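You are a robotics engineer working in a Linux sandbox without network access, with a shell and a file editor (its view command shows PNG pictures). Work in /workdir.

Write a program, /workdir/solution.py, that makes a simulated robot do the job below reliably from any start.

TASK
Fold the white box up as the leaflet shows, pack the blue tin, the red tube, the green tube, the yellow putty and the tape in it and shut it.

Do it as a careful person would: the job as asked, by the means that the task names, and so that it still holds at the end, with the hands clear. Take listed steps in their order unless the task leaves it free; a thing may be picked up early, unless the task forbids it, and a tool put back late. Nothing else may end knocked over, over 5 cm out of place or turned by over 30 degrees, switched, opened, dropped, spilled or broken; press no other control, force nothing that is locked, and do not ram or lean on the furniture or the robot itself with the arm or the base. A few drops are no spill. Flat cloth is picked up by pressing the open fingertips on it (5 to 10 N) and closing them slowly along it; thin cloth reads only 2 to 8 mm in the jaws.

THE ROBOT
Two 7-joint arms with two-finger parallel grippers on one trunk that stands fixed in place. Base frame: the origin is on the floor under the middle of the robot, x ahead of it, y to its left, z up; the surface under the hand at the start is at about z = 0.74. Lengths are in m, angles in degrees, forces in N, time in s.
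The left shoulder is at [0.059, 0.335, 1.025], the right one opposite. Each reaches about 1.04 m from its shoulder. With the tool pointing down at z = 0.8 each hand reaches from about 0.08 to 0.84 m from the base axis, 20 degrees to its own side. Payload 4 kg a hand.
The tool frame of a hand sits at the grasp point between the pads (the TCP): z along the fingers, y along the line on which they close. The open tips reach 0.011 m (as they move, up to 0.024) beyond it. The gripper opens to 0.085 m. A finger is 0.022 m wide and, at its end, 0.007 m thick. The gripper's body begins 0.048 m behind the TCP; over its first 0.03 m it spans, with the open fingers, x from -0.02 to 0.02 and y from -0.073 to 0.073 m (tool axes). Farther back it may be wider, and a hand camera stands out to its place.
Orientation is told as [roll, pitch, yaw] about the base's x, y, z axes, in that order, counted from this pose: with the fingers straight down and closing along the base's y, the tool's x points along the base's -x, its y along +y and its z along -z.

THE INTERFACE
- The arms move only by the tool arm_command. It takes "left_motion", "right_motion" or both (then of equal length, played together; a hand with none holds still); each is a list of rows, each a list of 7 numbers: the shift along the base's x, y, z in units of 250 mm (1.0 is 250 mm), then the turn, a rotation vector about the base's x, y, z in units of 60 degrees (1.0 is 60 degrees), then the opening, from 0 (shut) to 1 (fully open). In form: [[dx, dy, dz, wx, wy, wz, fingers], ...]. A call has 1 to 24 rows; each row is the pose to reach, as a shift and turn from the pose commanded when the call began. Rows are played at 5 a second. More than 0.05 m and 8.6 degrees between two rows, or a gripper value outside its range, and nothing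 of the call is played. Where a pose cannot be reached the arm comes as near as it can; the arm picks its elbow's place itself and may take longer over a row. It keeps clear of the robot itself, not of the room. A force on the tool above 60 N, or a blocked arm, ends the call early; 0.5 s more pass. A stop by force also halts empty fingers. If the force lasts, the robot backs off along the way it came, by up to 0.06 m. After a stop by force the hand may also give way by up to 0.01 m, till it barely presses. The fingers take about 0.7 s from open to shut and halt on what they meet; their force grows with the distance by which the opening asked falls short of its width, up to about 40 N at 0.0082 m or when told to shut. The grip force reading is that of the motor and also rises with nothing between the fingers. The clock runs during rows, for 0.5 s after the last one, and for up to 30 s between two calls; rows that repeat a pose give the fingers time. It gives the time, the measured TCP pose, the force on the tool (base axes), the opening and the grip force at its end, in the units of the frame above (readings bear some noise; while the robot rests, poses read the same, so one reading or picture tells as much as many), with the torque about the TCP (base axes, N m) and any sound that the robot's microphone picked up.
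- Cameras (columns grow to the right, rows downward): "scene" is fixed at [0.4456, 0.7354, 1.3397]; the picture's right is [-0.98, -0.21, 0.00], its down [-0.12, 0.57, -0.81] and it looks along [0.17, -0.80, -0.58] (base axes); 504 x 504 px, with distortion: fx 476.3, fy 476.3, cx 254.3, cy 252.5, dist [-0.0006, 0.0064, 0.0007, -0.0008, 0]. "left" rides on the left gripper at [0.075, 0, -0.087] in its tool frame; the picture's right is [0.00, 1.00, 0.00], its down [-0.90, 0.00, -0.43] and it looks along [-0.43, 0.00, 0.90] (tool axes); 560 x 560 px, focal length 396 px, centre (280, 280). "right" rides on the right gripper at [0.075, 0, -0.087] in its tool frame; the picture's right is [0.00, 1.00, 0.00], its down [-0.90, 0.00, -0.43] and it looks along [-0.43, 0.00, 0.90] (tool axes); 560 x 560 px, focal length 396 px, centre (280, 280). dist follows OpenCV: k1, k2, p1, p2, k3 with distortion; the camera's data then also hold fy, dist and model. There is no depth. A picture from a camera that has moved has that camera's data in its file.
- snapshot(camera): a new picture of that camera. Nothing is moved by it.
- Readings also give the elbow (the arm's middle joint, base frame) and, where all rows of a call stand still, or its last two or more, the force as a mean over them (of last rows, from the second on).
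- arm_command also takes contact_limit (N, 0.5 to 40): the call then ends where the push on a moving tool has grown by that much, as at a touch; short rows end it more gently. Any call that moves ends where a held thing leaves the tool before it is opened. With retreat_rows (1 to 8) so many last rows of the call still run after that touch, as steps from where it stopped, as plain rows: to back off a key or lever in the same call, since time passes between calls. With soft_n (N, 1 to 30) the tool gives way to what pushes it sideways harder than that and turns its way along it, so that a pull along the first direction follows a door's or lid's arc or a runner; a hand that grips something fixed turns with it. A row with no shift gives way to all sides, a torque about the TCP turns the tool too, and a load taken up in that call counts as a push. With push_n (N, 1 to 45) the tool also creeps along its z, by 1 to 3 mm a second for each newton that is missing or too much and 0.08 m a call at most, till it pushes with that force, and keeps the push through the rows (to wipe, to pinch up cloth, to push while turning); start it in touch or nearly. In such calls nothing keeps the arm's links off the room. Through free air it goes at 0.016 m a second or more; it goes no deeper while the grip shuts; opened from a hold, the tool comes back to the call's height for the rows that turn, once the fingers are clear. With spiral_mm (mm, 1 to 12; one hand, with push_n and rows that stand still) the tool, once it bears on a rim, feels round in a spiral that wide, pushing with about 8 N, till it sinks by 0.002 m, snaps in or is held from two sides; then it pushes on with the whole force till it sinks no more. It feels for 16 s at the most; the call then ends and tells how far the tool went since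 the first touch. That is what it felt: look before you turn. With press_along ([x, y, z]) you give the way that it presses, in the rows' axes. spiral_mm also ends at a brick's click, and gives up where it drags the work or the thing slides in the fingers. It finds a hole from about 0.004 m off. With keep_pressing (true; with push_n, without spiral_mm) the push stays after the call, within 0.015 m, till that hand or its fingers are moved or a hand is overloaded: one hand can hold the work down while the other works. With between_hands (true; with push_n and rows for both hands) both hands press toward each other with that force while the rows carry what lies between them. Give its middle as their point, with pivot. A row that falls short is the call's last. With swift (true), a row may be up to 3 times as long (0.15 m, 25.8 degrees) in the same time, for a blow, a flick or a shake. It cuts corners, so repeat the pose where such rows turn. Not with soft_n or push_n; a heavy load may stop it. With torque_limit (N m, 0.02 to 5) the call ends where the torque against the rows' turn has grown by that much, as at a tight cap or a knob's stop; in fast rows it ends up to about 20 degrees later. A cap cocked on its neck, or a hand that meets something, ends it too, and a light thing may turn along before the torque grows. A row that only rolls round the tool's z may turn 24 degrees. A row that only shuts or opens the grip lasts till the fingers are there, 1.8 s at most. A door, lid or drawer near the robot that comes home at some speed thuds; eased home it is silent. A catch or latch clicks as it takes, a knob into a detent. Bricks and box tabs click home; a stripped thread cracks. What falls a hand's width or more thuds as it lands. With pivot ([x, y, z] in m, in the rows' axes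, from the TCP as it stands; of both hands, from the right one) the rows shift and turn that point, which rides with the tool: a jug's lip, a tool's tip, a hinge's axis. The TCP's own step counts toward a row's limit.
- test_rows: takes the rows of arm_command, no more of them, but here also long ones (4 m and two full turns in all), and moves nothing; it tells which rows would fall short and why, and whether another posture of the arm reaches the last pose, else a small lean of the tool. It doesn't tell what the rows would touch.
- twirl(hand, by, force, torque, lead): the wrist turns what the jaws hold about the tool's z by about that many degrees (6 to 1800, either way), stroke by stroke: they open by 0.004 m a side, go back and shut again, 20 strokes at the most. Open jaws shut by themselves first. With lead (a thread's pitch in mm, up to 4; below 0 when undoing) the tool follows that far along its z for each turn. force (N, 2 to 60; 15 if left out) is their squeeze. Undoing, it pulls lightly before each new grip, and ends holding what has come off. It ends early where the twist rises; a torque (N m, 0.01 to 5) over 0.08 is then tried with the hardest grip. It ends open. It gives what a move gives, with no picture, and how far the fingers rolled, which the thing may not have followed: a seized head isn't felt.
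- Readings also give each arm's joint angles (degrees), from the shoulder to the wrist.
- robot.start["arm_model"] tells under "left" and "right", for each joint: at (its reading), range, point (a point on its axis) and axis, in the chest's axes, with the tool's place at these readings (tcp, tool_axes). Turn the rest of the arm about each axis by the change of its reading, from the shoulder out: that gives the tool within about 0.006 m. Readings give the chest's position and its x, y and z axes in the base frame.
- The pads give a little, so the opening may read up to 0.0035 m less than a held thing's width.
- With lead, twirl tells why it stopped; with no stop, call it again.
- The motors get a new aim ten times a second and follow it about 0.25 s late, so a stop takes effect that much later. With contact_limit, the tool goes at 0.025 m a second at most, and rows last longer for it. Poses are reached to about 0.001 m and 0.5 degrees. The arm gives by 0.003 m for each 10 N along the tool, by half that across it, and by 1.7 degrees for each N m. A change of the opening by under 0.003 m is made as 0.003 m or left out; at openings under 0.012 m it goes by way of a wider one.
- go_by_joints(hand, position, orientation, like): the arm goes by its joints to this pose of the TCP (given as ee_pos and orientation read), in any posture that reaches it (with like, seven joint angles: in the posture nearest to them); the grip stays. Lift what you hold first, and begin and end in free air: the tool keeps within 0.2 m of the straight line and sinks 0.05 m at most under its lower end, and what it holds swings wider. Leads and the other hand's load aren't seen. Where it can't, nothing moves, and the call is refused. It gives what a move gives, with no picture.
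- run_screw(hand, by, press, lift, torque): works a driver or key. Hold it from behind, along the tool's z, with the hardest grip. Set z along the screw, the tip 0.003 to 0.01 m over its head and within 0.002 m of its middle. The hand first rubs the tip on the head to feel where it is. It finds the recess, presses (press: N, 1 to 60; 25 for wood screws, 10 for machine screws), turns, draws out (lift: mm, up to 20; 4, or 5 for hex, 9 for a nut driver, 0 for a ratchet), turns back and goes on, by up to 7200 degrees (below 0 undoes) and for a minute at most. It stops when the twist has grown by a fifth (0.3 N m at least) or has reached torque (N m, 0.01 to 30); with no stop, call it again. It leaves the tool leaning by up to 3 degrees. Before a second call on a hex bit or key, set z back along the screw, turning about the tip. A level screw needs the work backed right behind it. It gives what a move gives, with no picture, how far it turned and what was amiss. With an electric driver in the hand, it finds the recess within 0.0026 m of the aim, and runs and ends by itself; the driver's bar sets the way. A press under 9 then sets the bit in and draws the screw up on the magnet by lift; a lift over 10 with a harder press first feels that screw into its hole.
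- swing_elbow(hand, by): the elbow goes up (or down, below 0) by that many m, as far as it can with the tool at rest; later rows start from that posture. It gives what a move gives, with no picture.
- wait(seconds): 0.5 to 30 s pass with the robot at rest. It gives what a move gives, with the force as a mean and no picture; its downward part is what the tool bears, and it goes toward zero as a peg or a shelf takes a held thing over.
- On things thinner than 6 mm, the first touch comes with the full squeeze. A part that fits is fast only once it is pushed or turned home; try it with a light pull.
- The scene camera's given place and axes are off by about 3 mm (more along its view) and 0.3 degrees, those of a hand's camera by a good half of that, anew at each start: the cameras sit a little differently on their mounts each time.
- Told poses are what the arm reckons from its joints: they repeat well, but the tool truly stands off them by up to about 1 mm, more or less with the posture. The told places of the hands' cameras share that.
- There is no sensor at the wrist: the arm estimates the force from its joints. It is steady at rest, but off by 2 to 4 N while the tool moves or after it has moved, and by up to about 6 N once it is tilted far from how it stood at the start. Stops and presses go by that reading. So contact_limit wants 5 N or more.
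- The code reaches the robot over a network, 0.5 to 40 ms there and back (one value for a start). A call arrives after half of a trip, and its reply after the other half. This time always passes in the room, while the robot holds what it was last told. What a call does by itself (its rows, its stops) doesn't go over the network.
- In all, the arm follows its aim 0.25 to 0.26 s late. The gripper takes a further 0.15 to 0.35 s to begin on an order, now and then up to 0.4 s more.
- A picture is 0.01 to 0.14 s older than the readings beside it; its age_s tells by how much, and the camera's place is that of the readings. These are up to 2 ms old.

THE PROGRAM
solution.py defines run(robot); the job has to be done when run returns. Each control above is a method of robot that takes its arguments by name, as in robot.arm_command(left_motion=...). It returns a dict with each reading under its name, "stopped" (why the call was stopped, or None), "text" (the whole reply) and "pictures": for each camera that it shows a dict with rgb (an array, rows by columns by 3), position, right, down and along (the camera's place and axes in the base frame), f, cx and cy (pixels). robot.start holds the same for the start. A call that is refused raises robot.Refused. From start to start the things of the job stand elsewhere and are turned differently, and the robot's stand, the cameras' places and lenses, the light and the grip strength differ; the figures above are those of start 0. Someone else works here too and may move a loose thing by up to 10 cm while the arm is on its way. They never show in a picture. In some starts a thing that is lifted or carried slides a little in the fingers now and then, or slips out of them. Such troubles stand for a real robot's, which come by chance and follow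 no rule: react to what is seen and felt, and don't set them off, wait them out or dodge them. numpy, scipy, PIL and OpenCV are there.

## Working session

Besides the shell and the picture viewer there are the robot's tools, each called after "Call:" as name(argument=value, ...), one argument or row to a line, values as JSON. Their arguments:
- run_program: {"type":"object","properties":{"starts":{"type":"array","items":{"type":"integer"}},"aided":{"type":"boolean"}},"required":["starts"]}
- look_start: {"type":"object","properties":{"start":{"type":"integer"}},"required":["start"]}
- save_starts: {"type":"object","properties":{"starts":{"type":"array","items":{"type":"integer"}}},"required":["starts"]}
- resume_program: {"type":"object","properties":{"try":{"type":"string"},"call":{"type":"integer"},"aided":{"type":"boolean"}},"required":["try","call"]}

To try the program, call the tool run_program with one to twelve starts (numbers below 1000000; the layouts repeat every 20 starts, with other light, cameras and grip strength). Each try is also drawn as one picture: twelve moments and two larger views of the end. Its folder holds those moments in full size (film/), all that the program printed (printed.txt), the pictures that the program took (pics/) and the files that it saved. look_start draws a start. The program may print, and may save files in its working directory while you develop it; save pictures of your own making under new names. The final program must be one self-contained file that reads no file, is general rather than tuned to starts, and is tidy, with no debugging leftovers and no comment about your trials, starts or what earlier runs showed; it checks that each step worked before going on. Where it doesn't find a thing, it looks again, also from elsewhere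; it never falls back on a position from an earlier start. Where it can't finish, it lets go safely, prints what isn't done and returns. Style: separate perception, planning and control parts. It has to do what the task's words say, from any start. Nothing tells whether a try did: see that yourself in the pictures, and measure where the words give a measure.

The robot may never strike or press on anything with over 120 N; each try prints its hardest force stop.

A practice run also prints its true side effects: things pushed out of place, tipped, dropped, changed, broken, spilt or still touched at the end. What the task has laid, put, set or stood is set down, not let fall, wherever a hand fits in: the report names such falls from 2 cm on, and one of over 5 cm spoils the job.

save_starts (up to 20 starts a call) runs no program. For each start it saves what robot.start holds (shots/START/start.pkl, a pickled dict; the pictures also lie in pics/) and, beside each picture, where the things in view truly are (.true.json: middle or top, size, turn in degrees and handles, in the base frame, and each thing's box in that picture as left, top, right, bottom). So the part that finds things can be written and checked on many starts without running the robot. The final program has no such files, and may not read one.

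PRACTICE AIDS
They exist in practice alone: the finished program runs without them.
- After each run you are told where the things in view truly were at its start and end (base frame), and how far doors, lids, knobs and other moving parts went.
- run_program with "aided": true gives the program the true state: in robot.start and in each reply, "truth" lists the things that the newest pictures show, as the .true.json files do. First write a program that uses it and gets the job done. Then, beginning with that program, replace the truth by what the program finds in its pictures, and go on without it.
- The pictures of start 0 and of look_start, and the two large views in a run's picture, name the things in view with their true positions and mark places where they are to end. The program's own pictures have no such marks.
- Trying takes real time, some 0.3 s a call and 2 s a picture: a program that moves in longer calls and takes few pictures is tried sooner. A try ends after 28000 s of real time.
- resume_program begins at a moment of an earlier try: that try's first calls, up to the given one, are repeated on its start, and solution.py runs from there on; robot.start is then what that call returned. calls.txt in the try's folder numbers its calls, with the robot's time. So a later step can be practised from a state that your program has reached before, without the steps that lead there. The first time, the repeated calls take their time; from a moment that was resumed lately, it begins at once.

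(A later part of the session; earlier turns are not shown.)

```bash
cd /workdir && cat src/40_control.py; sed -n 1,260p src/50_job.py
```

```text
# ======================================================================================
# Control
# ======================================================================================

FAST, STEADY, SLOW = 40.0, 12.0, 5.0
ARM_STIFFNESS = 2.7


class Trouble(Exception):
    """A step did not work."""


class Arms:
    """Moves the hands.  With mirror set, left and right are swapped for all callers."""

    def __init__(self, robot):
        self.robot = robot
        self.reply = robot.start
        self.flip = np.ones(3)
        self.heard = ''
        self.carrying = None
        self.aim = {hand: self.measured(hand) for hand in HANDS}

    def mirror(self):
        self.flip = self.flip * [1, -1, 1]
        self.aim = {hand: Pose(p.x, -p.y, p.z, -p.yaw, p.lean_x, -p.lean_y, p.opening)
                    for hand, p in zip(HANDS, (self.aim['right'], self.aim['left']))}

    def real(self, hand):
        return hand if self.flip[1] > 0 else HANDS[1 - HANDS.index(hand)]

    def _call(self, control, **arguments):
        try:
            self.reply = getattr(self.robot, control)(**arguments)
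        except self.robot.Refused as refusal:
            raise Trouble(f'the robot refused a move ({refusal})') from refusal
        self.heard += self.reply['text']

    def _reading(self, hand, name):
        return np.array(self.reply[f'{self.real(hand)}_{name}'])

    def force(self, hand):
        return self._reading(hand, 'contact_force') * self.flip

    def width(self, hand):
        return float(self._reading(hand, 'width')) * 1000

    def measured(self, hand):
        spin = Rotation.from_euler('xyz', self._reading(hand, 'orientation'), degrees=True).as_matrix()
        spin = spin * np.outer(self.flip, self.flip)
        back = spin[:, 2]
        lean = back[:2] / max(np.hypot(*back[:2]), 1e-9) * np.degrees(np.arccos(min(back[2], 1.0)))
        level = Rotation.from_rotvec([lean[1], -lean[0], 0.0], degrees=True).as_matrix() @ spin
        middle = 125 if hand == 'left' else -125
        yaw = middle + wrapped(np.degrees(np.arctan2(level[1, 0], level[0, 0])) - middle)
        tip = self._reading(hand, 'ee_pos') * self.flip * 1000 - UP * TABLE_Z - back * TIP_REACH
        return Pose(*tip, yaw, *lean, min(self.width(hand), FULL_OPENING))

    def _row(self, hand, pose):
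        start = self.aim[hand]
        shift = pose.tip - start.tip - (pose.axes - start.axes)[:, 2] * TIP_REACH
        spin = Rotation.from_matrix(pose.axes @ start.axes.T).as_rotvec(degrees=True)
        return [float(value) for value in (*shift * self.flip / 250, *spin * self.flip * self.flip[1] / 60,
                                           np.clip(pose.opening / FULL_OPENING, 0, 1))]

    def _rows(self, paths, speed):
        """Cuts the hands' paths into rows that are played together."""
        rows, now = [], dict(self.aim)
        for k in range(max(map(len, paths.values()))):
            goal = {hand: path[min(k, len(path) - 1)] for hand, path in paths.items()}
            steps = {hand: np.subtract(goal[hand], now[hand]) for hand in goal}
            count = max(max(np.linalg.norm(s[:3]) / speed, np.linalg.norm(s[3:6]) / min(8.0, speed / 2), 1)
                        for s in steps.values())
            count = int(np.ceil(count - 1e-6))
            rows += [{hand: Pose(*(now[hand] + steps[hand] * i / count)) for hand in goal}
                     for i in range(1, count + 1)]
            now.update(goal)
        return rows

    def move(self, speed=FAST, **paths):
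        """Takes the named hands through their poses, at so many mm a row."""
        paths = {hand: [path] if isinstance(path, Pose) else path for hand, path in paths.items()}
        rows = self._rows(paths, speed)
        while rows:
            count = int(np.ceil(len(rows) / np.ceil(len(rows) / 24)))
            resting = dict(self.aim)
            halted = self._play(rows[:count])
            if halted is None:
                rows = rows[count:]
            else:
                rest = [resting | row for row in rows[halted:]]
                rows = self._rows({hand: [row[hand] for row in rest] for hand in HANDS}, speed)

    def feel(self, hand, pose, limit):
        """Moves a hand gently to the pose, or as far as it can before it pushes with that force."""
        self._play(self._rows({hand: [pose]}, SLOW), contact_limit=limit)
        return np.linalg.norm(self.aim[hand].tip - pose.tip)

    def _play(self, rows, **options):
        """One call.  Gives the row to go on from if card merely slid off the fingers."""
        motions = {self.real(hand) + '_motion': [self._row(hand, row[hand]) for row in rows]
                   for hand in rows[0]}
        self._call('arm_command', **motions, **options)
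        self.aim.update(rows[-1])
        why = self.reply['stopped']
        if why or 'out of reach' in self.reply['text']:
            for hand in HANDS if why else rows[0]:
                self.aim[hand] = self.measured(hand).opened(self.aim[hand].opening)
            row = re.search(r'row (\d+).*held thing left', why or '')
            if row and not self.carrying:
                return min(int(row.group(1)), len(rows)) - 1
            if row or not (why and options):
                raise Trouble(why or 'a pose is out of reach')
        return None

    def jaws(self, hand, opening):
        self.move(**{hand: [self.aim[hand].opened(opening)] * 3})

    def raise_elbow(self, hand):
        self._call('swing_elbow', hand=self.real(hand), by=0.15)

    def untwist(self, hand, pose):
        """Takes a hand through free air to the pose, with its arm in the posture that all the work needs."""
        spin = pose.axes @ np.diag([-1.0, 1.0, -1.0]) * np.outer(self.flip, self.flip)
        position = (pose.tip - pose.axes[:, 2] * TIP_REACH + UP * TABLE_Z) * self.flip / 1000
        self._call('go_by_joints', hand=self.real(hand), position=position.tolist(),
                   orientation=Rotation.from_matrix(spin).as_euler('xyz', degrees=True).tolist(),
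                   like=[0, 10, -12, 92, 3, 74, float(wrist_turn(hand, pose))])
        self.aim[hand] = pose.opened(self.aim[hand].opening)

    def wait(self, seconds):
        self._call('wait', seconds=seconds)

    def press(self, hand, pose, force, surface=CARD):
        """Sets the fingertips on the surface under the pose and pushes with about that force."""
        touch = pose.raised(surface - finger_points(pose)[:, 2].min())
        self.move(STEADY, **{hand: touch.shifted(UP * 4)})
        free = self.force(hand)[2]
        self.move(3.0, **{hand: touch.shifted(-UP * force / ARM_STIFFNESS)})
        missing = force - (self.force(hand)[2] - free)
        if abs(missing) > 0.25 * force:
            self.move(3.0, **{hand: self.aim[hand].shifted(-UP * np.clip(missing / ARM_STIFFNESS, -5, 5))})


class Eyes:
    """Takes pictures with the hand cameras, whose colours and mounts it gets to know."""

    def __init__(self, arms):
        self.arms = arms
        self.table = {}
        self.mounts = {camera: np.zeros(6) for camera in HANDS}

    def view(self, hand):
        camera = self.arms.real(hand)
        picture = self.arms.robot.snapshot(camera=camera)['pictures'][camera]
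        if camera not in self.table:
            self.table[camera] = table_colour(picture)
        return View(picture, self.arms.flip, self.table[camera], camera).remounted(self.mounts[camera])

    def views(self):
        self.arms.wait(0.5)
        return [self.view(hand) for hand in HANDS]


# ======================================================================================
# The job.  It is written for a lid that lies to the robot's right; else it is mirrored.
# ======================================================================================

OVER, OVER_LID, LOOKING = 75.0, 170.0, 260.0
HOLD_FORCE = 24.0


class Bench:
    """What is known of the table, the ways to find it out, and the small moves over it."""

    def __init__(self, robot):
        self.arms = Arms(robot)
        self.eyes = Eyes(self.arms)
        self.box = None
        self.edge = None
        self.ground = None
        self.things = {}

    @property
    def flat_stand(self):
        return Box(self.edge + 92, 15, 180)

    @property
    def tray_stand(self):
        return Box(max(self.edge + 108, 378), 85, 180)

    def lift(self, z=OVER, hands=HANDS):
        aim = self.arms.aim
        low = [hand for hand in hands if aim[hand].z < z - 1]
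        if any(aim[hand].z < OVER for hand in low):
            self.arms.move(STEADY, **{hand: reaching(hand, aim[hand].raised(min(z, max(aim[hand].z, OVER))), 712) for hand in low})
        if low and z > OVER:
            self.arms.move(**{hand: reaching(hand, aim[hand].raised(z)) for hand in low})

    def hover(self, z=OVER, **poses):
        """Up to height z, then across to over the poses.  The elbows are kept up, clear of the joints' ends."""
        self.lift(min(z, OVER_LID), list(poses))
        self.arms.move(**{hand: reaching(hand, pose.raised(z)) for hand, pose in poses.items()})
        for hand in poses:
            self.arms.raise_elbow(hand)

    def lean_over_edge(self, hand, pose, z):
        """Leans a hand toward the robot in stages, with the elbow kept up and so away from the trunk."""
        for share in (0.3, 0.7, 1.0):
            self.hover(z, **{hand: pose._replace(lean_x=pose.lean_x * share)})

    def hold(self, hand, u, v, lean):
        pose = self.box.pose(u, v, 0, AWAY[hand], lean)
        self.hover(**{hand: pose})
        self.arms.press(hand, pose, HOLD_FORCE)

    def regroup(self, station):
        """Takes both arms, whatever their posture, to a station."""
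        for hand in HANDS:
            self.arms.untwist(hand, station.pose(hand))

    def views_from(self, station):
        self.hover(station.z, **{hand: station.pose(hand) for hand in HANDS})
        return self.eyes.views()

    def views_of_box(self, turned=False):
        self.hover(LOOKING, **viewpoints(self.box, turned))
        return self.eyes.views()

    def survey(self):
        """Finds the table's edge, the blank, the things and the free ground, and the cameras' errors."""
        self.regroup(STATIONS[0])
        views = []
        for count, station in enumerate(STATIONS, 1):
            views += self.views_from(station)
            if count < 2:
                continue
            self.box, _, share = fit_box(views, rough_box(views, Box(500, 0, 0), range(0, 360, 5)))
            if share > 0.4 and table_edge(views[2::4] + views[3::4]) and all(find_thing(views, name) for name in THINGS):
                break
        else:
            raise Trouble('the blank, the edge of the table or one of the things is not to be seen')
        if abs(wrapped(self.box.yaw)) < 90:
            self.arms.mirror()
            self.box = Box(self.box.x, -self.box.y, 180 - self.box.yaw)
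            views = [view.mirrored() for view in views]
        views += self.views_of_box(turned=True)
        self.regroup(STATIONS[1])
        views += self.views_of_box()
        self.box, self.eyes.mounts, _ = fit_box(views, self.box, HANDS)
        views = [view.remounted(self.eyes.mounts[view.camera]) for view in views]
        self.edge = table_edge([view for view in views if view.axes[1, 0] < 0])
        self.things = {name: find_thing(views, name) for name in THINGS}
        self.ground = taken_ground(views, self.box, self.things.values())

    def look(self, folds=None):
        """Finds the box anew, with as much of the new folds as it shows, and any loose thing in sight."""
        for station in STATIONS:
            views = self.views_of_box()
            box = find_box(views, self.box, folds or {})
            if box:
                self.box = box
                for name, thing in self.things.items():
                    self.things[name] = thing.flat and find_thing(views, name, thing.z) or thing
                return
            self.box = rough_box(views + self.views_from(station), self.box, range(90, 270, 5))
        raise Trouble('the box is not to be seen')

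    def look_after_knock(self, folds=None):
        """As look, but the open lid may have been pressed lower."""
        back = self.box.folds['back wall']
        if 8 < back < 40:
            self.box, folds = self.box.folded({'back wall': 8}), {'back wall': 32} | (folds or {})
        self.look(folds)

    def make_way(self, hand):
        """Takes the other hand to its own side."""
        aside = Pose(self.edge + 110, -470 * SIDE[hand], OVER_LID, -AWAY[hand], opening=FULL_OPENING)
        if self.arms.aim[OTHER[hand]] != aside:
            self.hover(OVER_LID, **{OTHER[hand]: aside})

    def views_round(self, x, y):
        hand = 'left' if y > 0 else 'right'
        self.make_way(hand)
        views = []
        for pose in viewpoints_round(hand, x, y):
            self.hover(OVER_LID, **{hand: pose})
            views.append(self.eyes.view(hand))
        return views

    def search(self, name):
        """Looks for a thing round the box, then all over the table."""
        views = []
        for station in [None] + STATIONS:
            views += self.views_from(station) if station else self.views_of_box()
            thing = find_thing(views[-2:], name) or find_fallen(views, name, self.box)
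            if thing:
                return thing
        raise Trouble(f'the {name} is not to be seen')

    def examine(self, name):
        """Looks at a thing from three sides to learn how it lies; if it is not there, searches for it."""
        for _ in range(3):
            last = self.things[name]
            views = self.views_round(*last.handle[:2])
            thing = find_fallen(views, name, self.box) or find_thing(views, name)
            self.things[name] = thing or self.search(name)
            if thing and thing.distance(last) < 45:
                return

    def let_go(self):
        """Sets down what a hand holds, and takes the hands off the work."""
        arms, hand = self.arms, self.arms.carrying
        arms.carrying = None
        if hand and arms.width(hand) > arms.aim[hand].opening + 5:
            arms.feel(hand, arms.aim[hand].raised(4), 8)
        arms.move(SLOW, **{hand: [pose.opened(min(arms.width(hand) + 12, FULL_OPENING))] * 3 for hand, pose in arms.aim.items()})
        for hand in HANDS:
            with suppress(Trouble):
                self.lift(LOOKING, [hand])

    def start_afresh(self, folds=None):
        self.let_go()
        self.regroup(STATIONS[1])
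        self.look_after_knock(folds)


class Carrying(Bench):
    """Picking and placing."""

    def __init__(self, robot):
        super().__init__(robot)
        self.not_set_down = set()

    @property
    def zone(self):
        return work_zone(self.box, self.flat_stand, self.tray_stand)

    def relief_round(self, name):
        return Relief(self.ground, self.box, [thing for thing in self.things.values() if thing.name != name])

    def parking_plan(self, name):
        thing, relief = self.things[name], self.relief_round(name)
        turns = (0, 90, 180, 270) if name == 'yellow putty' else (0, 180)
        return plan_carry(thing, parking_places(thing, relief, self.zone, self.edge), turns, True, relief)

    def packing_plan(self, name):
        return plan_packing(self.things[name], self.relief_round(name), self.box)

    def look_closely(self, hand, pose, name):
        """Finds a thing from over the pose; if glare or a wall hides part of it, from other sides."""
        self.arms.move(**{hand: [reaching(hand, pose.raised(100).opened(FULL_OPENING))] * 2})
        thing = find_thing([self.eyes.view(hand)], name, self.things[name].z)
        if thing:
            self.things[name] = thing
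        else:
            self.examine(name)

    def approach(self, name, planner):
        """Gives a plan that holds for the thing as it is seen from close by, or None."""
        for _ in range(5):
            carry = planner(name)
            if not carry:
                return None
            hand, pose = carry.grip.hand, carry.grip.pose(carry.thing).opened(FULL_OPENING)
            self.make_way(hand)
            self.hover(OVER_LID, **{hand: pose})
            self.look_closely(hand, pose, name)
            carry = refined(carry, self.things[name])
            if carry:
                self.make_way(hand)
                return carry
        raise Trouble(f'the {name} does not stay where it was seen')

    def pick(self, carry):
        arms, hand = self.arms, carry.grip.hand
        pose, width = carry.grip.pose(carry.thing, carry.gap), carry.grip.width(carry.thing)
        backs = ((arms.aim[hand].z - pose.z) / -pose.axes[2, 2], 60, 28)
        above = [reaching(hand, pose.shifted(-pose.axes[:, 2] * back), 712) for back in backs]
        arms.move(**{hand: above})
        if arms.feel(hand, pose, 10) > 4:
            raise Trouble(f'the fingers did not get past the {carry.thing.name}')
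        arms.jaws(hand, width - 12)
        if abs(arms.width(hand) - width) > 6:
            raise Trouble(f'the {carry.thing.name} is not in the jaws')
        arms.carrying = hand
        self.not_set_down.add(carry.thing.name)

    def set_down(self, carry):
        arms, hand, name = self.arms, carry.grip.hand, carry.thing.name
        width, squeeze = arms.width(hand), arms.aim[hand].opening
        path = [pose.opened(squeeze) for pose in carry_path(carry, self.relief_round(name), self.box)]
        arms.move(STEADY, **{hand: path[0]})
        arms.move(25.0, **{hand: path})
        if arms.width(hand) < width - 5:
            raise Trouble(f'the {name} slipped out')
        short = arms.feel(hand, carry.grip.pose(carry.goal).shifted(-UP * 0.5).opened(squeeze), 8)
        arms.carrying = None
        arms.jaws(hand, min(arms.width(hand) + 6, FULL_OPENING))
        self.not_set_down.discard(name)
        self.things[name] = carry.goal._replace(z=carry.goal.z + (short if short > 9 else 0.0))
        self.lift(OVER, [hand])

    def carry(self, name, planner):
        """Tries to take a thing where the planner wants it, and sees where it is then.  False if it cannot be taken."""
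        carry = self.approach(name, planner)
        if not carry:
            return False
        hand = carry.grip.hand
        try:
            self.pick(carry)
            self.set_down(carry)
        except Trouble:
            taken = bool(self.arms.carrying)
            self.things[name] = Thing(name, *self.arms.aim[hand][:2], 0.0)
            self.start_afresh()
            self.examine(name)
            return taken or self.things[name].distance(carry.thing) > 10
        self.look_closely(hand, carry.grip.pose(carry.goal), name)
        return True

    def rake(self, name):
        """Draws a thing that the jaws cannot take toward free room, with the shut fingers bearing on it."""
        arms, thing = self.arms, self.things[name]
```

```bash
cd /workdir && sed -n 260,620p src/50_job.py
```

```text
        arms, thing = self.arms, self.things[name]
        plan = plan_rake(thing, self.relief_round(name))
        if not plan:
            raise Trouble(f'the fingers cannot get at the {name}')
        hand, start, end = plan
        self.make_way(hand)
        self.hover(OVER_LID, **{hand: start})
        arms.move(**{hand: start.shifted(UP * 15)})
        arms.feel(hand, start.raised(max(start.z - 15, 8)), 6)
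        arms.move(SLOW, **{hand: [pose.raised(arms.aim[hand].z - 2) for pose in (start, end, end)]})
        self.things[name] = Thing(name, end.x, end.y, 0.0)
        self.look_after_knock()
        self.examine(name)

    def clear_zone(self):
        """Moves the things out of the way that lie where the box is to be folded."""
        for _ in range(4 * len(THINGS)):
            zone = self.zone
            names = [name for name, thing in self.things.items() if lies_in(thing, zone)]
            if not any(self.carry(name, self.parking_plan) for name in names):
                return


class Folding(Carrying):
    """The folds."""

    def slide_to_edge(self):
        """Slides the blank until its near side overhangs the table's edge."""
        stand = self.flat_stand
        for _ in range(9):
            self.clear_zone()
            box = self.box
            goal = Box(stand.x, np.clip(box.y, stand.y - 8, stand.y + 8), stand.yaw)
            if abs(box.y - stand.y) < 22 and all(abs(box.point(0, v)[0] - goal.x) < 7 for v in (-100, 200)):
                return
            stage, plan = plan_slide(box, goal)
            self.hover(**{hand: path[0] for hand, (_, path) in plan.items()})
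            for hand, (surface, path) in plan.items():
                self.arms.press(hand, path[0], 8 if surface else 4, surface)
            self.arms.move(STEADY, **{hand: [pose.raised(self.arms.aim[hand].z) for pose in path]
                                      for hand, (_, path) in plan.items()})
            self.arms.move(SLOW, **{hand: self.arms.aim[hand].shifted(stage.way(0 if surface else -4, 0) + UP * 4)
                                    for hand, (surface, _) in plan.items()})
            self.box = stage
            self.look()
        raise Trouble('the blank does not come to the edge of the table')

    def crease(self, box, hand, name, place, depth, posture, top, dwell, first=0.0, floor=1.5, back=70.0):
        """Pushes a panel round its crease to the top angle, holds it there and lets it come back."""
        arms = self.arms
        posture = box.pose(0, 0, 0, *posture)
        path = fold_path(box, name, place, posture, depth, first, top, floor)
        start = outside(box, name, path[0])
        if floor < 0:
            self.lean_over_edge(hand, start, OVER)
        else:
            self.hover(**{hand: start})
        arms.move(STEADY, **{hand: [start, start] + path + [path[-1]] * 2})
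        arms.wait(dwell)
        arms.move(STEADY, **{hand: fold_path(box, name, place, posture, depth, top, back, floor)})
        self.lift(hands=[hand])

    def tip_up(self, holder, hold, lifter, grip, name, angle):
        """Holds a flap down and lifts the rest of the blank by its overhanging edge."""
        box, arms = self.box, self.arms
        posture = box.pose(0, 0, 0, AWAY[lifter], lean_under(box))
        path = tip_path(box, name, grip, posture, steps(-2, angle, 3))
        start = path[0].shifted(box.way(14, 0))
        self.hover(**{holder: hold, lifter: start._replace(lean_x=0.0)})
        self.lean_over_edge(lifter, start, 45)
        arms.press(holder, hold, HOLD_FORCE)
        arms.move(STEADY, **{lifter: [start, start] + path + [path[-1]] * 2})
        arms.wait(8)
        middle = len(path) // 2
        arms.move(STEADY, **{lifter: path[:middle:-1]})
        eased = np.linspace(arms.aim[holder].z, CARD + 4, middle + 1)
        arms.move(STEADY, **{lifter: path[middle::-1], holder: [arms.aim[holder].raised(z) for z in eased]})
        arms.move(STEADY, **{lifter: start, holder: arms.aim[holder].shifted(UP * 15)})

    def scoop(self, box, hand, name, end, depth, top):
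        """Pushes a low edge up and round with the pad of the leaning hand's outer finger.  Gives the path."""
        outward = PANELS[name].outward
        posture = box.pose(0, 0, 0, AWAY[hand], (0, 33 * outward[1]), 44)
        path = fold_path(box, name, PANELS[name].hinge, posture, depth, 0, top, end=end, scoop=True)
        start = path[0].shifted(box.way(*outward) * 12)
        self.hover(**{hand: start})
        self.arms.move(STEADY, **{hand: [start, start] + path + path[-1:]})
        return path

    # ---- A flat edge gives the fingers no hold: these steps bend four creases so that the edges stand off the table.

    def loosen_wing(self):
        self.slide_to_edge()
        self.hover(left=self.box.pose(130, 45, 0, 180), right=self.box.pose(-10, 225, 0, -180, (-25, 12)))
        self.hold('right', -10, 225, (-25, 12))
        self.crease(self.box, 'left', 'near wing', (77.1, 198), 9, (180, (20, 0)), 62, 5, first=-8, floor=-40, back=10)
        self.hover(left=self.box.pose(130, 45, 0, 180, (15, 0)))

    def loosen_far_side(self):
        self.slide_to_edge()
        self.tip_up('right', self.box.pose(-98, 126, 0, -180, (2, 0), FULL_OPENING), 'left', 45, 'far side', 58)

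    def loosen_flap(self):
        self.slide_to_edge()
        self.tip_up('right', self.box.pose(0, 277, 0, -180, (-10, 0)), 'left', 45, 'flap', 55)

    def loosen_inner_wall(self):
        self.slide_to_edge()
        self.tip_up('left', self.box.pose(0, -141, 0, 180, (-10, 0)), 'right', 30, 'inner wall', 58)

    # ---- the leaflet's steps

    def fold_sides(self):
        self.slide_to_edge()
        self.hover(left=self.box.pose(-12, -50, 0, 180, (-22, -12)), right=self.box.pose(130, 120, 0, -180))
        self.hold('left', -12, -50, (-22, -12))
        self.crease(self.box, 'right', 'near side', (81.2, 10), 10, (-180, lean_under(self.box)), 147, 30, first=-8, floor=-40)
        self.hover(left=self.box.pose(5, -40, 0, 180, (0, -22)), right=self.box.pose(40, 120, 0, -180, (0, 15)))
        self.hold('left', 5, -40, (0, -22))
        self.crease(self.box, 'right', 'far side', (-81.2, 40), 10, (-180, (-6, 18)), 147, 30)

    def sweep_ear(self, hand, name, sign, lean, first=-12, top=145):
        self.crease(self.box, hand, name, (sign * 96, np.sign(lean) * 72.7), 16, (AWAY[hand], (-2, lean)), top, 8, first)

    def fold_ears(self):
        self.hover(left=self.box.pose(5, -40, 0, 180, (0, -22)), right=self.box.pose(-100, 160, 0, -180))
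        self.hold('left', 5, -40, (0, -22))
        for side, sign in (('far', -1), ('near', 1)):
            self.sweep_ear('right', side + ' back ear', sign, 5)
        self.hover(left=self.box.pose(0, -120, 0, 180, (-10, -8)), right=self.box.pose(0, 30, 0, -180, (-5, 33)))
        self.hold('right', 0, 30, (-5, 33))
        for side, sign in (('far', -1), ('near', 1)):
            self.sweep_ear('left', side + ' front ear', sign, -3)

    def roll_front(self):
        """Raises the front wall and bends its top and the inner wall over."""
        box, arms = self.box, self.arms
        self.hover(left=box.pose(0, -180, 0, 180, (0, -33), 44), right=box.pose(0, 30, 0, -180, (-5, 33)))
        self.hold('right', 0, 30, (-5, 33))
        self.scoop(box, 'left', 'front wall', 'inner wall', 14, 40)
        stations = [(30, 40, -33, 40), (60, 45, -33, 30), (80, 50, -30, 24), (80, 70, -25, 20), (82, 95, -20, 0),
                    (84, 120, -10, 0), (84, 140, 0, 0), (84, 155, 5, 0)]
        for pair in zip(stations, stations[1:]):
            arms.move(STEADY, left=roll_path(box, pair, 11))
        arms.wait(5)
        arms.move(STEADY, left=roll_path(box, [stations[-1], (80, 120, -10, 0), (70, 100, -15, 0), (55, 80, -20, 0)], 11))
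        self.lift(115, ['left'])

    def tuck_front(self):
        """Pinches the inner wall down against the front wall."""
        box, arms = self.box, self.arms
        rise = [behind_front(box, front) for front in steps(40, 90)]
        start = rise[0].shifted(box.way(0, -16))
        self.hover(115, left=start, right=box.pose(0, 30, 0, -180, (-5, 33)))
        self.hold('right', 0, 30, (-5, 33))
        arms.move(STEADY, left=[start] + rise + rise[-1:])
        stations = [(92, -8, -33), (110, -14, -20), (130, -20, -5), (160, -22, 0), (178, -22, 0)]
        arms.move(3.0, left=tuck_path(box, stations[:1], 15))
        for pair in zip(stations, stations[1:]):
            path = tuck_path(box, pair, 15)
            arms.move(STEADY, left=path + path[-1:])
        arms.wait(1)
        if arms.width('left') > 13:
            raise Trouble('the inner wall did not go down')
        self.seat_tabs()

    def seat_tabs(self):
        """Presses on the pinched wall's top while the pinch is eased, until its tabs click into their slots."""
        box, arms = self.box, self.arms
        pinch = arms.aim['left'].opened(0)
        loose = pinch.opened(12.5).shifted(box.way(0, 1.5) + UP * 2)
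        way = [box.pose(30, 45, 0, -180), box.pose(52, -20, 0, -180, (14, 0)), box.pose(52, -70, 0, -180, (20, -2))]
        try:
            for pose in way:
                self.hover(right=pose)
            arms.heard = ''
            arms.move(SLOW, left=[loose] * 4)
            for z in (38, 37, 36, 35):
                arms.move(3.0, right=[way[-1].raised(z)] * 2)
                arms.move(SLOW, left=[pinch] * 4)
                arms.move(SLOW, left=[loose] * 4)
                if 'click' in arms.heard:
                    break
        finally:
            self.hover(right=way[1])
            self.hover(right=box.pose(0, 160, 0, -180))
            arms.jaws('left', 70)

    @property
    def tray_in_place(self):
        return all(np.linalg.norm(self.box.point(0, v) - self.tray_stand.point(0, v)) < 20 for v in (-70, 200))

    def shift_tray(self):
        """Takes the tray by its front wall to where the hands have room all round the lid."""
        arms, goal = self.arms, self.tray_stand
        self.make_way('left')
        grip = self.box.pose(-42, -72.8, 24, 180, (-22, 0), 25)
        self.hover(left=grip)
        arms.move(STEADY, left=[grip] + [grip.opened(0)] * 3)
        arms.move(STEADY, left=goal.pose(-42, -72.8, 24, 180, (-22, 0), 0))
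        arms.jaws('left', 25)
        self.box = Box(goal.x, goal.y, goal.yaw, self.box.folds)
        self.look()
        if not self.tray_in_place:
            raise Trouble('the tray did not come along')

    def square_back_ears(self):
        """An ear that has sprung back jams the back wall.  The sides now bear a firmer fold of the ears."""
        for side, sign in (('far', -1), ('near', 1)):
            self.hover(left=self.box.pose(-20 * sign, 10, 0, 180, (-6 * sign, -22)), right=self.box.pose(45 * sign, 130, 0, -180))
            self.hold('left', -20 * sign, 10, (-6 * sign, -22))
            self.sweep_ear('right', side + ' back ear', sign, 13, 65, 153)

    def fold_back(self):
        self.square_back_ears()
        self.hover(left=self.box.pose(0, 10, 0, 180, (0, -22)), right=self.box.pose(0, 320, 0, -180, (0, 33), 44))
        self.hold('left', 0, 10, (0, -22))
        path = self.scoop(self.box, 'right', 'back wall', 'flap', 18, 103)
        way_back = path[:len(path) // 3:-3]
        self.arms.move(STEADY, right=way_back + [way_back[-1].shifted(self.box.way(0, 40))])
        self.lift(hands=['left'])

    def fold_lid_flaps(self):
        """Presses the lid back down to the table and folds its wings and its flap."""
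        box, arms = self.box, self.arms
        hold = box.pose(0, 138, 0, 180, (-3, -24))
        path = [hold.at(box.folded({'back wall': back, 'lid': 0}).point(0, 140, 'lid') + UP * 6) for back in steps(75, 0)]
        self.hover(left=path[0])
        arms.move(STEADY, left=path)
        arms.press('left', hold, HOLD_FORCE)
        box = box.folded({'back wall': 0, 'lid': 0})
        self.crease(box, 'right', 'near wing', (77.1, 210), 9, (-180, (0, 9)), 148, 15)
        self.crease(box, 'right', 'far wing', (-77.1, 225), 9, (-180, (-4, 18)), 143, 15)
        way = self.scoop(box, 'right', 'flap', 'flap', 10, 105)
        arms.move(STEADY, right=way[:len(way) // 3:-1])
        self.hover(right=box.pose(0, 340, 0, -180, (0, 20)))
        arms.move(STEADY, left=path[::-1] + [box.pose(0, 45, z, 180, (0, 10)) for z in (60, 6)])

    def shut_lid(self):
        box, arms = self.box, self.arms
        stop = against(box, 'front wall', 0, -105, box.pose(0, 0, 0, 270, (0, -35)))
        stations = [(12, 0, 122, 38), (50, 0, 120, 35), (90, 0, 105, 32), (90, 15, 90, 30), (90, 32, 70, 28),
                    (90, 45, 58, 28), (90, 60, 55, 26)]
        path = [behind_lid(box, *row) for row in between(stations, 5)]
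        ready = {'left': stop.shifted(box.way(0, -20)), 'right': path[0].shifted(box.way(0, 60))}
        self.hover(OVER_LID, **ready)
        arms.move(**ready)
        arms.move(STEADY, left=stop, right=path[0])
        arms.move(STEADY, right=path)
        arms.move(STEADY, right=[pad_at(path[-1].opened(opening), box.way(0, -1), path[-1].tip)
                                 for opening in steps(0, 68, 5)] + [astride_hinge(box, 61)] * 2)
        start, away = on_flap(box, 64, 36, 22), stop.shifted(box.way(0, -45))
        arms.move(STEADY, left=[away, away.raised(start.z + 10), start.shifted(UP * 10), start])
        arms.move(STEADY, right=[astride_hinge(box, 65)] * 2)
        arms.move(SLOW, left=[on_flap(box, 65, flap, 22) for flap in (*steps(40, 108), 108)])
        for lid, flap in ((70, 107), (74, 105), (78, 102)):
            arms.move(SLOW, left=[on_flap(box, lid, flap, 22)] * 2, right=[astride_hinge(box, lid)] * 2)
        arms.move(SLOW, left=arms.aim['left'].shifted(box.way(0, -20) + UP * 10))
        for lid in (84, 88, 90):
            arms.move(SLOW, right=[astride_hinge(box, lid)] * 2)
        arms.move(STEADY, right=arms.aim['right'].shifted(box.way(0, 6) + UP * 4))


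class Packing(Folding):
    """Filling the tray."""

    def pack(self, name):
        """Puts a thing in its place.  One that has fallen into the box is taken up again and set down."""
        for _ in range(12):
            if not self.tray_in_place:
                self.shift_tray()
            if lies_in_box(self.things[name], self.box) and name not in self.not_set_down:
                return
            if not self.carry(name, self.packing_plan) and not self.carry(name, self.parking_plan):
                self.rake(name)
        self.not_set_down.discard(name)
        if not lies_in_box(self.things[name], self.box):
            raise Trouble(f'the {name} is not in the box')

    def check_packing(self):
        for _ in range(4):
            self.look()
            if not self.tray_in_place:
                self.shift_tray()
            views = self.views_round(self.box.x, self.box.y)
            self.things = {name: find_fallen(views, name, self.box) or thing for name, thing in self.things.items()}
            astray = [name for name, thing in self.things.items() if not lies_in_box(thing, self.box)]
            if not astray:
                return
            for name in astray:
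                self.pack(name)
        raise Trouble('the things do not stay clear of the lid')


class Stage(NamedTuple):
    """A step, the angles at which it leaves the creases, how far short they may be, and the folds it hides."""
    title: str
    action: Callable
    folds: dict = {}
    slack: float = 15.0
    hidden: tuple = ()


class Job(Packing):
    """The steps in their order, each one checked and, if need be, done again."""

    def attempt(self, stage):
        for _ in range(3):
            try:
                stage.action()
                if stage.folds:
                    self.look(stage.folds)
                short = [name for name, angle in stage.folds.items()
                         if self.box.folds[name] < angle - stage.slack and name not in stage.hidden]
                if not short:
                    return
                trouble = Trouble('not folded far enough: ' + ', '.join(short))
            except Trouble as error:
                trouble = error
                self.start_afresh(stage.folds)
        raise trouble

    def stages(self):
        sides = ['near side', 'far side']
        front_ears, back_ears = ['near front ear', 'far front ear'], ['near back ear', 'far back ear']
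        front = ['front wall', 'wall top', 'inner wall']
        return [
            Stage('bend the near wing', self.loosen_wing, {'near wing': 34}),
            Stage('bend the far side', self.loosen_far_side, {'far side': 23, 'far wing': 22}),
            Stage('bend the flap', self.loosen_flap, {'flap': 17}, 10),
            Stage('bend the inner wall', self.loosen_inner_wall, {'inner wall': 17}, 10),
            Stage('fold the sides up', self.fold_sides, dict.fromkeys(sides, 86) | dict.fromkeys(front_ears + back_ears, -6)),
            Stage('fold the ears in', self.fold_ears, dict.fromkeys(sides + front_ears + back_ears, 83), 25),
            Stage('raise the front wall', self.roll_front, dict(zip(front, (50, 24, 67))), 20),
            Stage('tuck the front wall in', self.tuck_front, dict.fromkeys(front + sides + front_ears, 90), 10),
            Stage('make room for the tray', self.clear_zone),
            Stage('move the tray', self.shift_tray),
            Stage('fold the back wall', self.fold_back, dict.fromkeys(back_ears, 89) | {'back wall': 35}),
            Stage('fold the wings and the flap', self.fold_lid_flaps, {'back wall': 32, 'near wing': 88, 'far wing': 87, 'flap': 54}),
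            *(Stage(f'pack the {name}', partial(self.pack, name)) for name in THINGS),
            Stage('see that all is packed', self.check_packing),
            Stage('shut the lid', self.shut_lid, {'back wall': 88, 'lid': 92, 'flap': 88}, 7, ('flap',)),
        ]


def run(robot):
    job = Job(robot)
    to_do = job.stages()
    try:
        job.survey()
        while to_do:
            job.attempt(to_do[0])
            del to_do[0]
    except Trouble as trouble:
        print(f'Stopped: {trouble}.  Not done:', ', '.join(stage.title for stage in to_do))
    else:
        print('The box is folded, packed and shut.')
```

```bash
cd /workdir && cat tmp/l5.py; cat dev/pt.py; cat dev/build.sh dev/e0.py dev/drop.py; cat dev/harness.py | head -150
```

```text
exec(open('dev/pt.py').read())
Ls=[L for L in looks('061*') if L['kind']=='box' and L['step']=='shut_lid']; L=Ls[0]
vs,ps=views_of(L); box=Box(*L['before']); folds=L['want']; print(L['before'][:3],{k:round(v) for k,v in box.folds.items() if k in folds})
ranges = {name: np.linspace(angle, box.folds[name], 25) for name, angle in folds.items() if angle > box.folds[name] + 6}
for k in (0,12,24):
    t=box.folded(folds | {n:a[k] for n,a in ranges.items()}); t,_,sh=fit_box(vs,rough_box(vs,t,box.yaw+np.arange(-24,25,4))); print(k,card_covered(t,vs),sh,np.array([t.x,t.y,t.yaw]))
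    if k==0:
        for n,a in ranges.items(): print(n,[int(card_covered(t.folded({n:x}),vs)-card_covered(t,vs)) for x in a])
f=Box(*L['found'])
cv2.imwrite('tmp/m.png',np.hstack([overlay(v,p,f) for v,p in zip(vs,ps)]+[cv2.cvtColor((vs[1].card*127+128).astype(np.uint8),cv2.COLOR_GRAY2BGR)]))
"""perception test helpers"""
import sys, glob, json, pickle, time; sys.path.insert(0, '/workdir/tmp')
exec(''.join(open(f).read() for f in sorted(glob.glob('/workdir/src/[0-3]*.py'))))
from rect import loadpic
from truth import load
np.set_printoptions(precision=1, suppress=True, linewidth=200)
def overlay(view, pic, box, things=()):
    im = np.clip(pic['rgb'] * (150 / np.percentile(pic['rgb'], 70)), 0, 255).astype(np.uint8)[..., ::-1].copy()
    ch, ends, out, found = outline_matches(box, view, 3); px = rim_pixels(box, view)[0]
    for p in px: cv2.circle(im, tuple(np.round(p * 16).astype(int)), 8, (255, 0, 0), -1, shift=4)
    for i, e, f in zip(ch, ends, found):
        good = f and np.linalg.norm(e - px[i]) < 2
        cv2.circle(im, tuple(np.round(px[i] * 16).astype(int)), 20, (0, 200, 0) if good else (0, 0, 255), -1, shift=4)
    for t in things:
        if t: cv2.polylines(im, [cv2.convexHull(np.round(view.pixels(t.placed(t.kind.shape))).astype(np.int32))], True, (255, 255, 0))
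    return im
def run_pics(run):
    d = glob.glob('/workdir/runs/%s' % run)[0]
    return d, [f[:-4] for f in sorted(glob.glob(d + '/pics/*.png'), key=lambda f: int(f.split('/')[-1].split('_')[0])) if not f.split('/')[-1].startswith('000')]
def looks(run):
    d, files = run_pics(run)
    Ls = pickle.load(open(d + '/looks.pkl', 'rb'))
    if run.startswith('037'):
        num = {int(f.split('/')[-1].split('_')[0]): f for f in files if 'scene' not in f}; off = 320
        for L in Ls:
            while not all(i + off in num and num[i + off].endswith(c) for i, c in zip(L['calls'], L['cameras'])): off += 1
            L['files'] = [num[i + off] for i in L['calls']]
    off = next((o for o in range(4) if all(i + o < len(files) and files[i + o].endswith(c) for L in Ls for i, c in zip(L['calls'], L['cameras']))), 0)
    for L in Ls:
        if 'files' not in L: L['files'] = [files[i + off] for i in L['calls']]
        L['run'] = d.split('/')[-1]
        yield L
def views_of(L, mounts=True):
    pics = [loadpic(f) for f in L['files']]
    return [View(p, L['flip'], L['table'][c], c).remounted(L['mounts'][c] * mounts) for p, c in zip(pics, L['cameras'])], pics
#!/bin/bash
cd /workdir; cat src/[0-5]*.py dev/harness.py $1 > solution.py; python3 -c "import ast;ast.parse(open('solution.py').read())"


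import random as _random
DROPPED = set(); _set0 = Carrying.set_down
def _set_down(self, carry):
    name = carry.thing.name
    if STEP[0] != 'pack' or name in DROPPED or carry.goal.z == 0: return _set0(self, carry)
    DROPPED.add(name); arms, hand = self.arms, carry.grip.hand; width = arms.width(hand)
    path = [pose.opened(arms.aim[hand].opening) for pose in carry_path(carry, self.relief_round(name), self.box)][:-1]
    path = [Pose(*p) for p in between(path, 12)]
    near = [k for k, p in enumerate(path) if np.abs(self.box.local(p.tip)[:2]).max() < OPT.get('near', 112)]
    k = _random.choice(near); arms.move(STEADY, **{hand: path[0]}); arms.carrying = None
    arms.move(25.0, **{hand: path[:k + 1]})
    arms.move(12.0, **{hand: [p.opened(width + 10) for p in [path[k]] + path[k:k + 3]]}); arms.wait(1); snap(arms, 'scene')
    print('  DROP', self.box.local(path[k].tip).round(), '->', where(self, name), 'call', CALLS[0]); raise Trouble('drop')
Carrying.set_down = _set_down
_attempt0 = Job.attempt
def _attempt(self, stage):
    try: _attempt0(self, stage)
    except Trouble as e:
        if not stage.title.startswith('pack'): raise
        print('  GAVE UP', where(self, stage.title[9:]), 'call', CALLS[0])
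Job.attempt = _attempt
# ---------------- dev harness
import time as _time
from scipy.spatial import cKDTree
from scipy.optimize import least_squares as _lsq
np.set_printoptions(precision=1, suppress=True, linewidth=200)
_log = open('log.txt', 'w')
def print(*a, **k):
    _log.write(' '.join(str(x) for x in a) + '\n'); _log.flush()
TRUTH = {}
def _boxpts(x0, x1, y0, y1, s0, s1, d=8):
    g = np.array(np.meshgrid(*[np.linspace(a, b, int(np.ceil((b - a) / d)) + 1) for a, b in ((x0, x1), (y0, y1), (s0, s1))])).reshape(3, -1).T
    on = np.isin(g[:, 0], (x0, x1)) | np.isin(g[:, 1], (y0, y1)) | np.isin(g[:, 2], (s0, s1))
    return g[on]
def _cyl(r, s0, s1): return np.array([(r * np.cos(a), r * np.sin(a), s) for a in np.linspace(0, 6.28, 32) for s in np.arange(s0, s1, 10.)])
_BODY = np.vstack([_cyl(40, 72, 160), _cyl(46, 160, 385), _boxpts(40, 97, -25, 25, 98, 128), _boxpts(-65, 0, -30, 30, 110, 160), _boxpts(0, 85, -45, 45, 166, 215)])
def full_hand(p):
    w = p.opening; sb = tip_setback(w); pts = [_BODY]
    for s, y, x in [(6 + sb, 11.5 + w / 2, 11), (20 + sb, 11.5 + w / 2, 11), (36 + sb, 14 + w / 2, 11), (50 + sb / 2, 33 + w * .45, 14), (62, 41 + w * .37, 20), (75, 49 + w * .28, 20), (88, 56 + w * .2, 20), (100, 63 + w * .1, 20), (112, 60, 20)]:
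        pts.append(np.array([(a * x, b * y, s) for a in (-1, 0, 1) for b in (-1, 1, -.8, .8)]))
    P = np.vstack(pts) * [1, 1, -1]
    return P @ p.axes.T + p.tip
def hand_gap(a, b): return cKDTree(full_hand(a)).query(full_hand(b))[0].min()
_play0 = Arms._play
def dense_fingers(p):
    f = finger_points(p); a = f.reshape(-1, 2, 2, 3)
    return np.vstack([(a[:, 0] * t + a[:, 1] * (1 - t)).reshape(-1, 3) for t in np.linspace(0, 1, 7)]) + p.tip
def descent_check(self, rows):
    if 'white box' not in TRUTH or STEP[0] in ('pack', ''): return
    for h in rows[0]:
        a = self.aim[h]; n = 0
        while n < len(rows) and np.hypot(*(rows[n][h].tip - a.tip)[:2]) < 0.5 and rows[n][h].z <= (rows[n - 1][h].z if n else a.z) + 1e-6: n += 1
        if not n or a.z < 70 or a.z - rows[n - 1][h].z < 25: continue
        e = rows[n - 1][h]; b = true_box(self); F = np.vstack([dense_fingers(e.raised(z)) for z in np.arange(e.z, a.z, 8)]); T = cKDTree(F); best = (99, '')
        for name in PANELS:
            P = panel_points(b, [name], 3.0) if b.outline(name)[:, 2].max() > F[:, 2].min() + 0.5 else np.zeros((0, 3))
            P = P[P[:, 2] > F[:, 2].min() + 0.5]
            if len(P): best = min(best, (T.query(P)[0].min(), name + ('~' if name in b.stale else '')))
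        if best[0] < 6.5: print('   ~~ descent %s %s %.1f from %s' % (h[0], b.local(e.tip).round(), *best))
def _play(self, rows, **options):
    if OPT.get('descents', 1): descent_check(self, rows)
    gaps = [hand_gap(*[r.get(h, self.aim[h]) for h in HANDS]) for r in rows]
    if min(gaps) < 11: print('   ~~ hand gap %.0f at row %d/%d' % (min(gaps), np.argmin(gaps), len(rows)), {h: np.array(p) for h, p in rows[int(np.argmin(gaps))].items()})
    try: return _play0(self, rows, **options)
    finally:
        extra = [l for l in self.reply['text'].split('\n') if not l.startswith(('clock', 'left_', 'right_', 'chest', 'left joints allow', 'right joints allow', 'truth')) and not re.fullmatch(r'stops so far: \d+, the hardest at \d+ N', l) and 'changed by as much' not in l]
        if extra: print('   !!', ' / '.join(extra)[:400])
Arms._play = _play
CALLS = [0]; JLOG = []
import pickle as _pickle
def note(r):
    for t in r.get('truth', []) or []: TRUTH[t['name']] = dict(t, stamp=CALLS[0])
def _tname(n, flip):
    a, b = ('right', 'left') if flip > 0 else ('left', 'right')
    n = n.replace('near', a).replace('far', b).replace(' wing', ' lid wing')
    return 'white box ' + {'flap': 'lid flap'}.get(n, n)
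def true_box(arms):
    f = arms.flip; t = TRUTH['white box']
    folds = {n: TRUTH[_tname(n, f[1])]['now'] for n in PANELS if _tname(n, f[1]) in TRUTH}
    c = np.array(t['centre']) * f * 1000
    yaw = t['yaw'] if f[1] > 0 else 180 - t['yaw']
    b = Box(c[0], c[1], yaw % 360, folds)
    stale = {n for n in folds if TRUTH[_tname(n, f[1])].get('stamp', 0) < CALLS[0] - 5}
    if t['tilt'] < 1:
        def res(q):
            bb = Box(*q, folds); out = [q[0] - c[0], q[1] - c[1], 0.3 * wrapped(q[2] - yaw)]
            for n in folds:
                tt = TRUTH[_tname(n, f[1])]; P = PANELS[n]
                if n in stale or (P.parent != 'base' and P.parent in stale): continue
                d = np.array(tt['pivot']) * f * 1000 - UP * TABLE_Z - bb.point(*P.hinge, P.parent)
                if 'ear' in n or 'wing' in n:
                    ax = np.array(tt['axis']) * f; d = d - ax * (d @ ax)
                out += list(d[:2])
            return out
        b = Box(*_lsq(res, [b.x, b.y, b.yaw], loss='soft_l1').x, folds)
    b.tilt = t['tilt']; b.stale = stale
    return b
def snap(arms, cam):
    arms.robot.snapshot(camera=cam if cam == 'scene' else arms.real(cam))
def _abbr(n): return {'front wall': 'FRONT', 'back wall': 'BACK', 'wall top': 'TOP', 'inner wall': 'INNER'}.get(n) or (''.join(w[0] for w in n.split()).upper() if ' ' in n else n.upper())
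def show(arms, tag=''):
    b = true_box(arms)
    print('%-14s' % tag, ' '.join('%s%s F%s' % (h[0].upper(), b.local(arms.measured(h).tip).round(), (turn(UP, -b.yaw) @ arms.force(h)).round()) for h in HANDS).replace('. ', ' ').replace('.]', ']').replace('  ', ' ').replace('  ', ' '),
          ' '.join('%s=%.0f' % (_abbr(n), a) for n, a in b.folds.items() if abs(a) > 0.9), 'box %.1f %.1f %.1f/%g' % (b.x, b.y, b.yaw, b.tilt), 't=%.0f' % arms.reply['clock'])
    return b
def panel_points(box, names=None, d=5.0):
    out = []
    for n in names or PANELS:
        o = np.array(PANELS[n].outline, np.float32); lo, hi = o.min(0), o.max(0)
        g = [(x, y) for x in np.linspace(lo[0], hi[0], int((hi[0] - lo[0]) / d) + 2) for y in np.linspace(lo[1], hi[1], int((hi[1] - lo[1]) / d) + 2) if cv2.pointPolygonTest(o, (float(x), float(y)), True) > -0.1]
        R, s = box.frame(n); out.append(np.array(g) @ R[:, :2].T + s)
    return np.vstack(out)
def body_gap(pose, box, names=None):
    P = full_hand(pose); P = P[(pose.tip - P) @ pose.axes[:, 2] > 42]
    return cKDTree(panel_points(box, names)).query(P)[0].min()

class Spy:
    """counts calls, notes truth"""
    def __init__(s, robot): s._r = robot; s.start = robot.start; s.Refused = robot.Refused; note(robot.start); s.npic = 0
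    def __getattr__(s, n):
        f = getattr(s._r, n)
        def g(**k):
            if CALLS[0] > OPT.get('cap', 2500): raise Stop
            r = f(**k); CALLS[0] += 1; note(r)
            if n == 'snapshot': s.npic += 1
            elif 'left_joint angles' in r:
                JLOG.append((CALLS[0], n, STEP[0], r['clock'], r['left_joint angles'], r['right_joint angles'], r['left_ee_pos'], r['right_ee_pos'], r['left_orientation'], r['right_orientation']))
                if len(JLOG) % 10 == 0: _pickle.dump(JLOG, open('jlog.pkl', 'wb'))
            return r
        return g
LOOKS = []; STATES = {}; STEP = ['']; OPT = dict(fix=False, stop=None, verbose=False)
def true_thing(arms, n):
    t = TRUTH[n]; c = np.array(t['centre']) * arms.flip * 1000
    return Thing(n, c[0], c[1], t.get('yaw', 0) * arms.flip[1], c[2] - TABLE_Z)
_view0 = Eyes.view
def _view(self, hand):
    v = _view0(self, hand); v.call = self.arms.robot.npic - 1; return v
Eyes.view = _view
def record(job, kind, views, **k):
    LOOKS.append(dict(kind=kind, step=STEP[0], calls=[v.call for v in views], cameras=[v.camera for v in views], flip=job.arms.flip, table=dict(job.eyes.table), mounts=dict(job.eyes.mounts), truth=copy.deepcopy(TRUTH), **k))
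    _pickle.dump(LOOKS, open('looks.pkl', 'wb'))
def bx(b): return (b.x, b.y, b.yaw, dict(b.folds))
def fmt_folds(b, t, want=()): return ' '.join('%s%s%.0f%s' % (_abbr(n), '~' if n in t.stale else '=', a, '(%.0f)' % b.folds[n] if abs(b.folds[n] - a) > 5 else '') for n, a in t.folds.items() if n in want or abs(b.folds[n] - a) > 8)
_look0 = Bench.look
def _look(self, *a, **k):
    before = self.box; err = None; v0 = self.views_of_box; n = [0]
    def vb(*x): self.views = v0(*x); n[0] += 1; return self.views
    self.views_of_box = vb; self.views = None
    try: out = _look0(self, *a, **k)
    except Trouble as e: err = e
    finally: del self.views_of_box
    if n[0] != 1: print('  LOOKED', n[0], 'times')
    if not n[0]: raise err
    want = a[0] if a and a[0] else {}
    short = {_abbr(m): round(self.box.folds[m]) for m in want if abs(self.box.folds[m] - want[m]) > 0.1}
    if short: print('  SHORT', short)
    if not TRUTH:
        if err: raise err
        print('  look', np.array(bx(self.box)[:3]), 't=%.0f' % self.arms.reply['clock']); record(self, 'box', self.views, want=want, before=bx(before), found=bx(self.box)); return out
    t = true_box(self.arms); b = self.box; d = np.array([b.x - t.x, b.y - t.y, wrapped(b.yaw - t.yaw)])
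    record(self, 'box', self.views, want=want, before=bx(before), found=bx(b), true=bx(t))
    bad = err or np.abs(d).max() > 3
    print('  look%s true %.0f %.0f %.1f/%g err' % (' BAD %s' % err if bad else '', t.x - self.edge, t.y, t.yaw, t.tilt), d, fmt_folds(b, t, want), 't=%.0f' % self.arms.reply['clock'])
    if bad and OPT['fix']: self.box = Box(t.x, t.y, t.yaw, b.folds)
    elif err: raise err
    return None if err else out
Bench.look = _look
def thing_err(job, th):
    if not th: return 'None'
    if th.name not in TRUTH: return '%.0f %.0f %.0f' % th[1:4]
    t = true_thing(job.arms, th.name)
```

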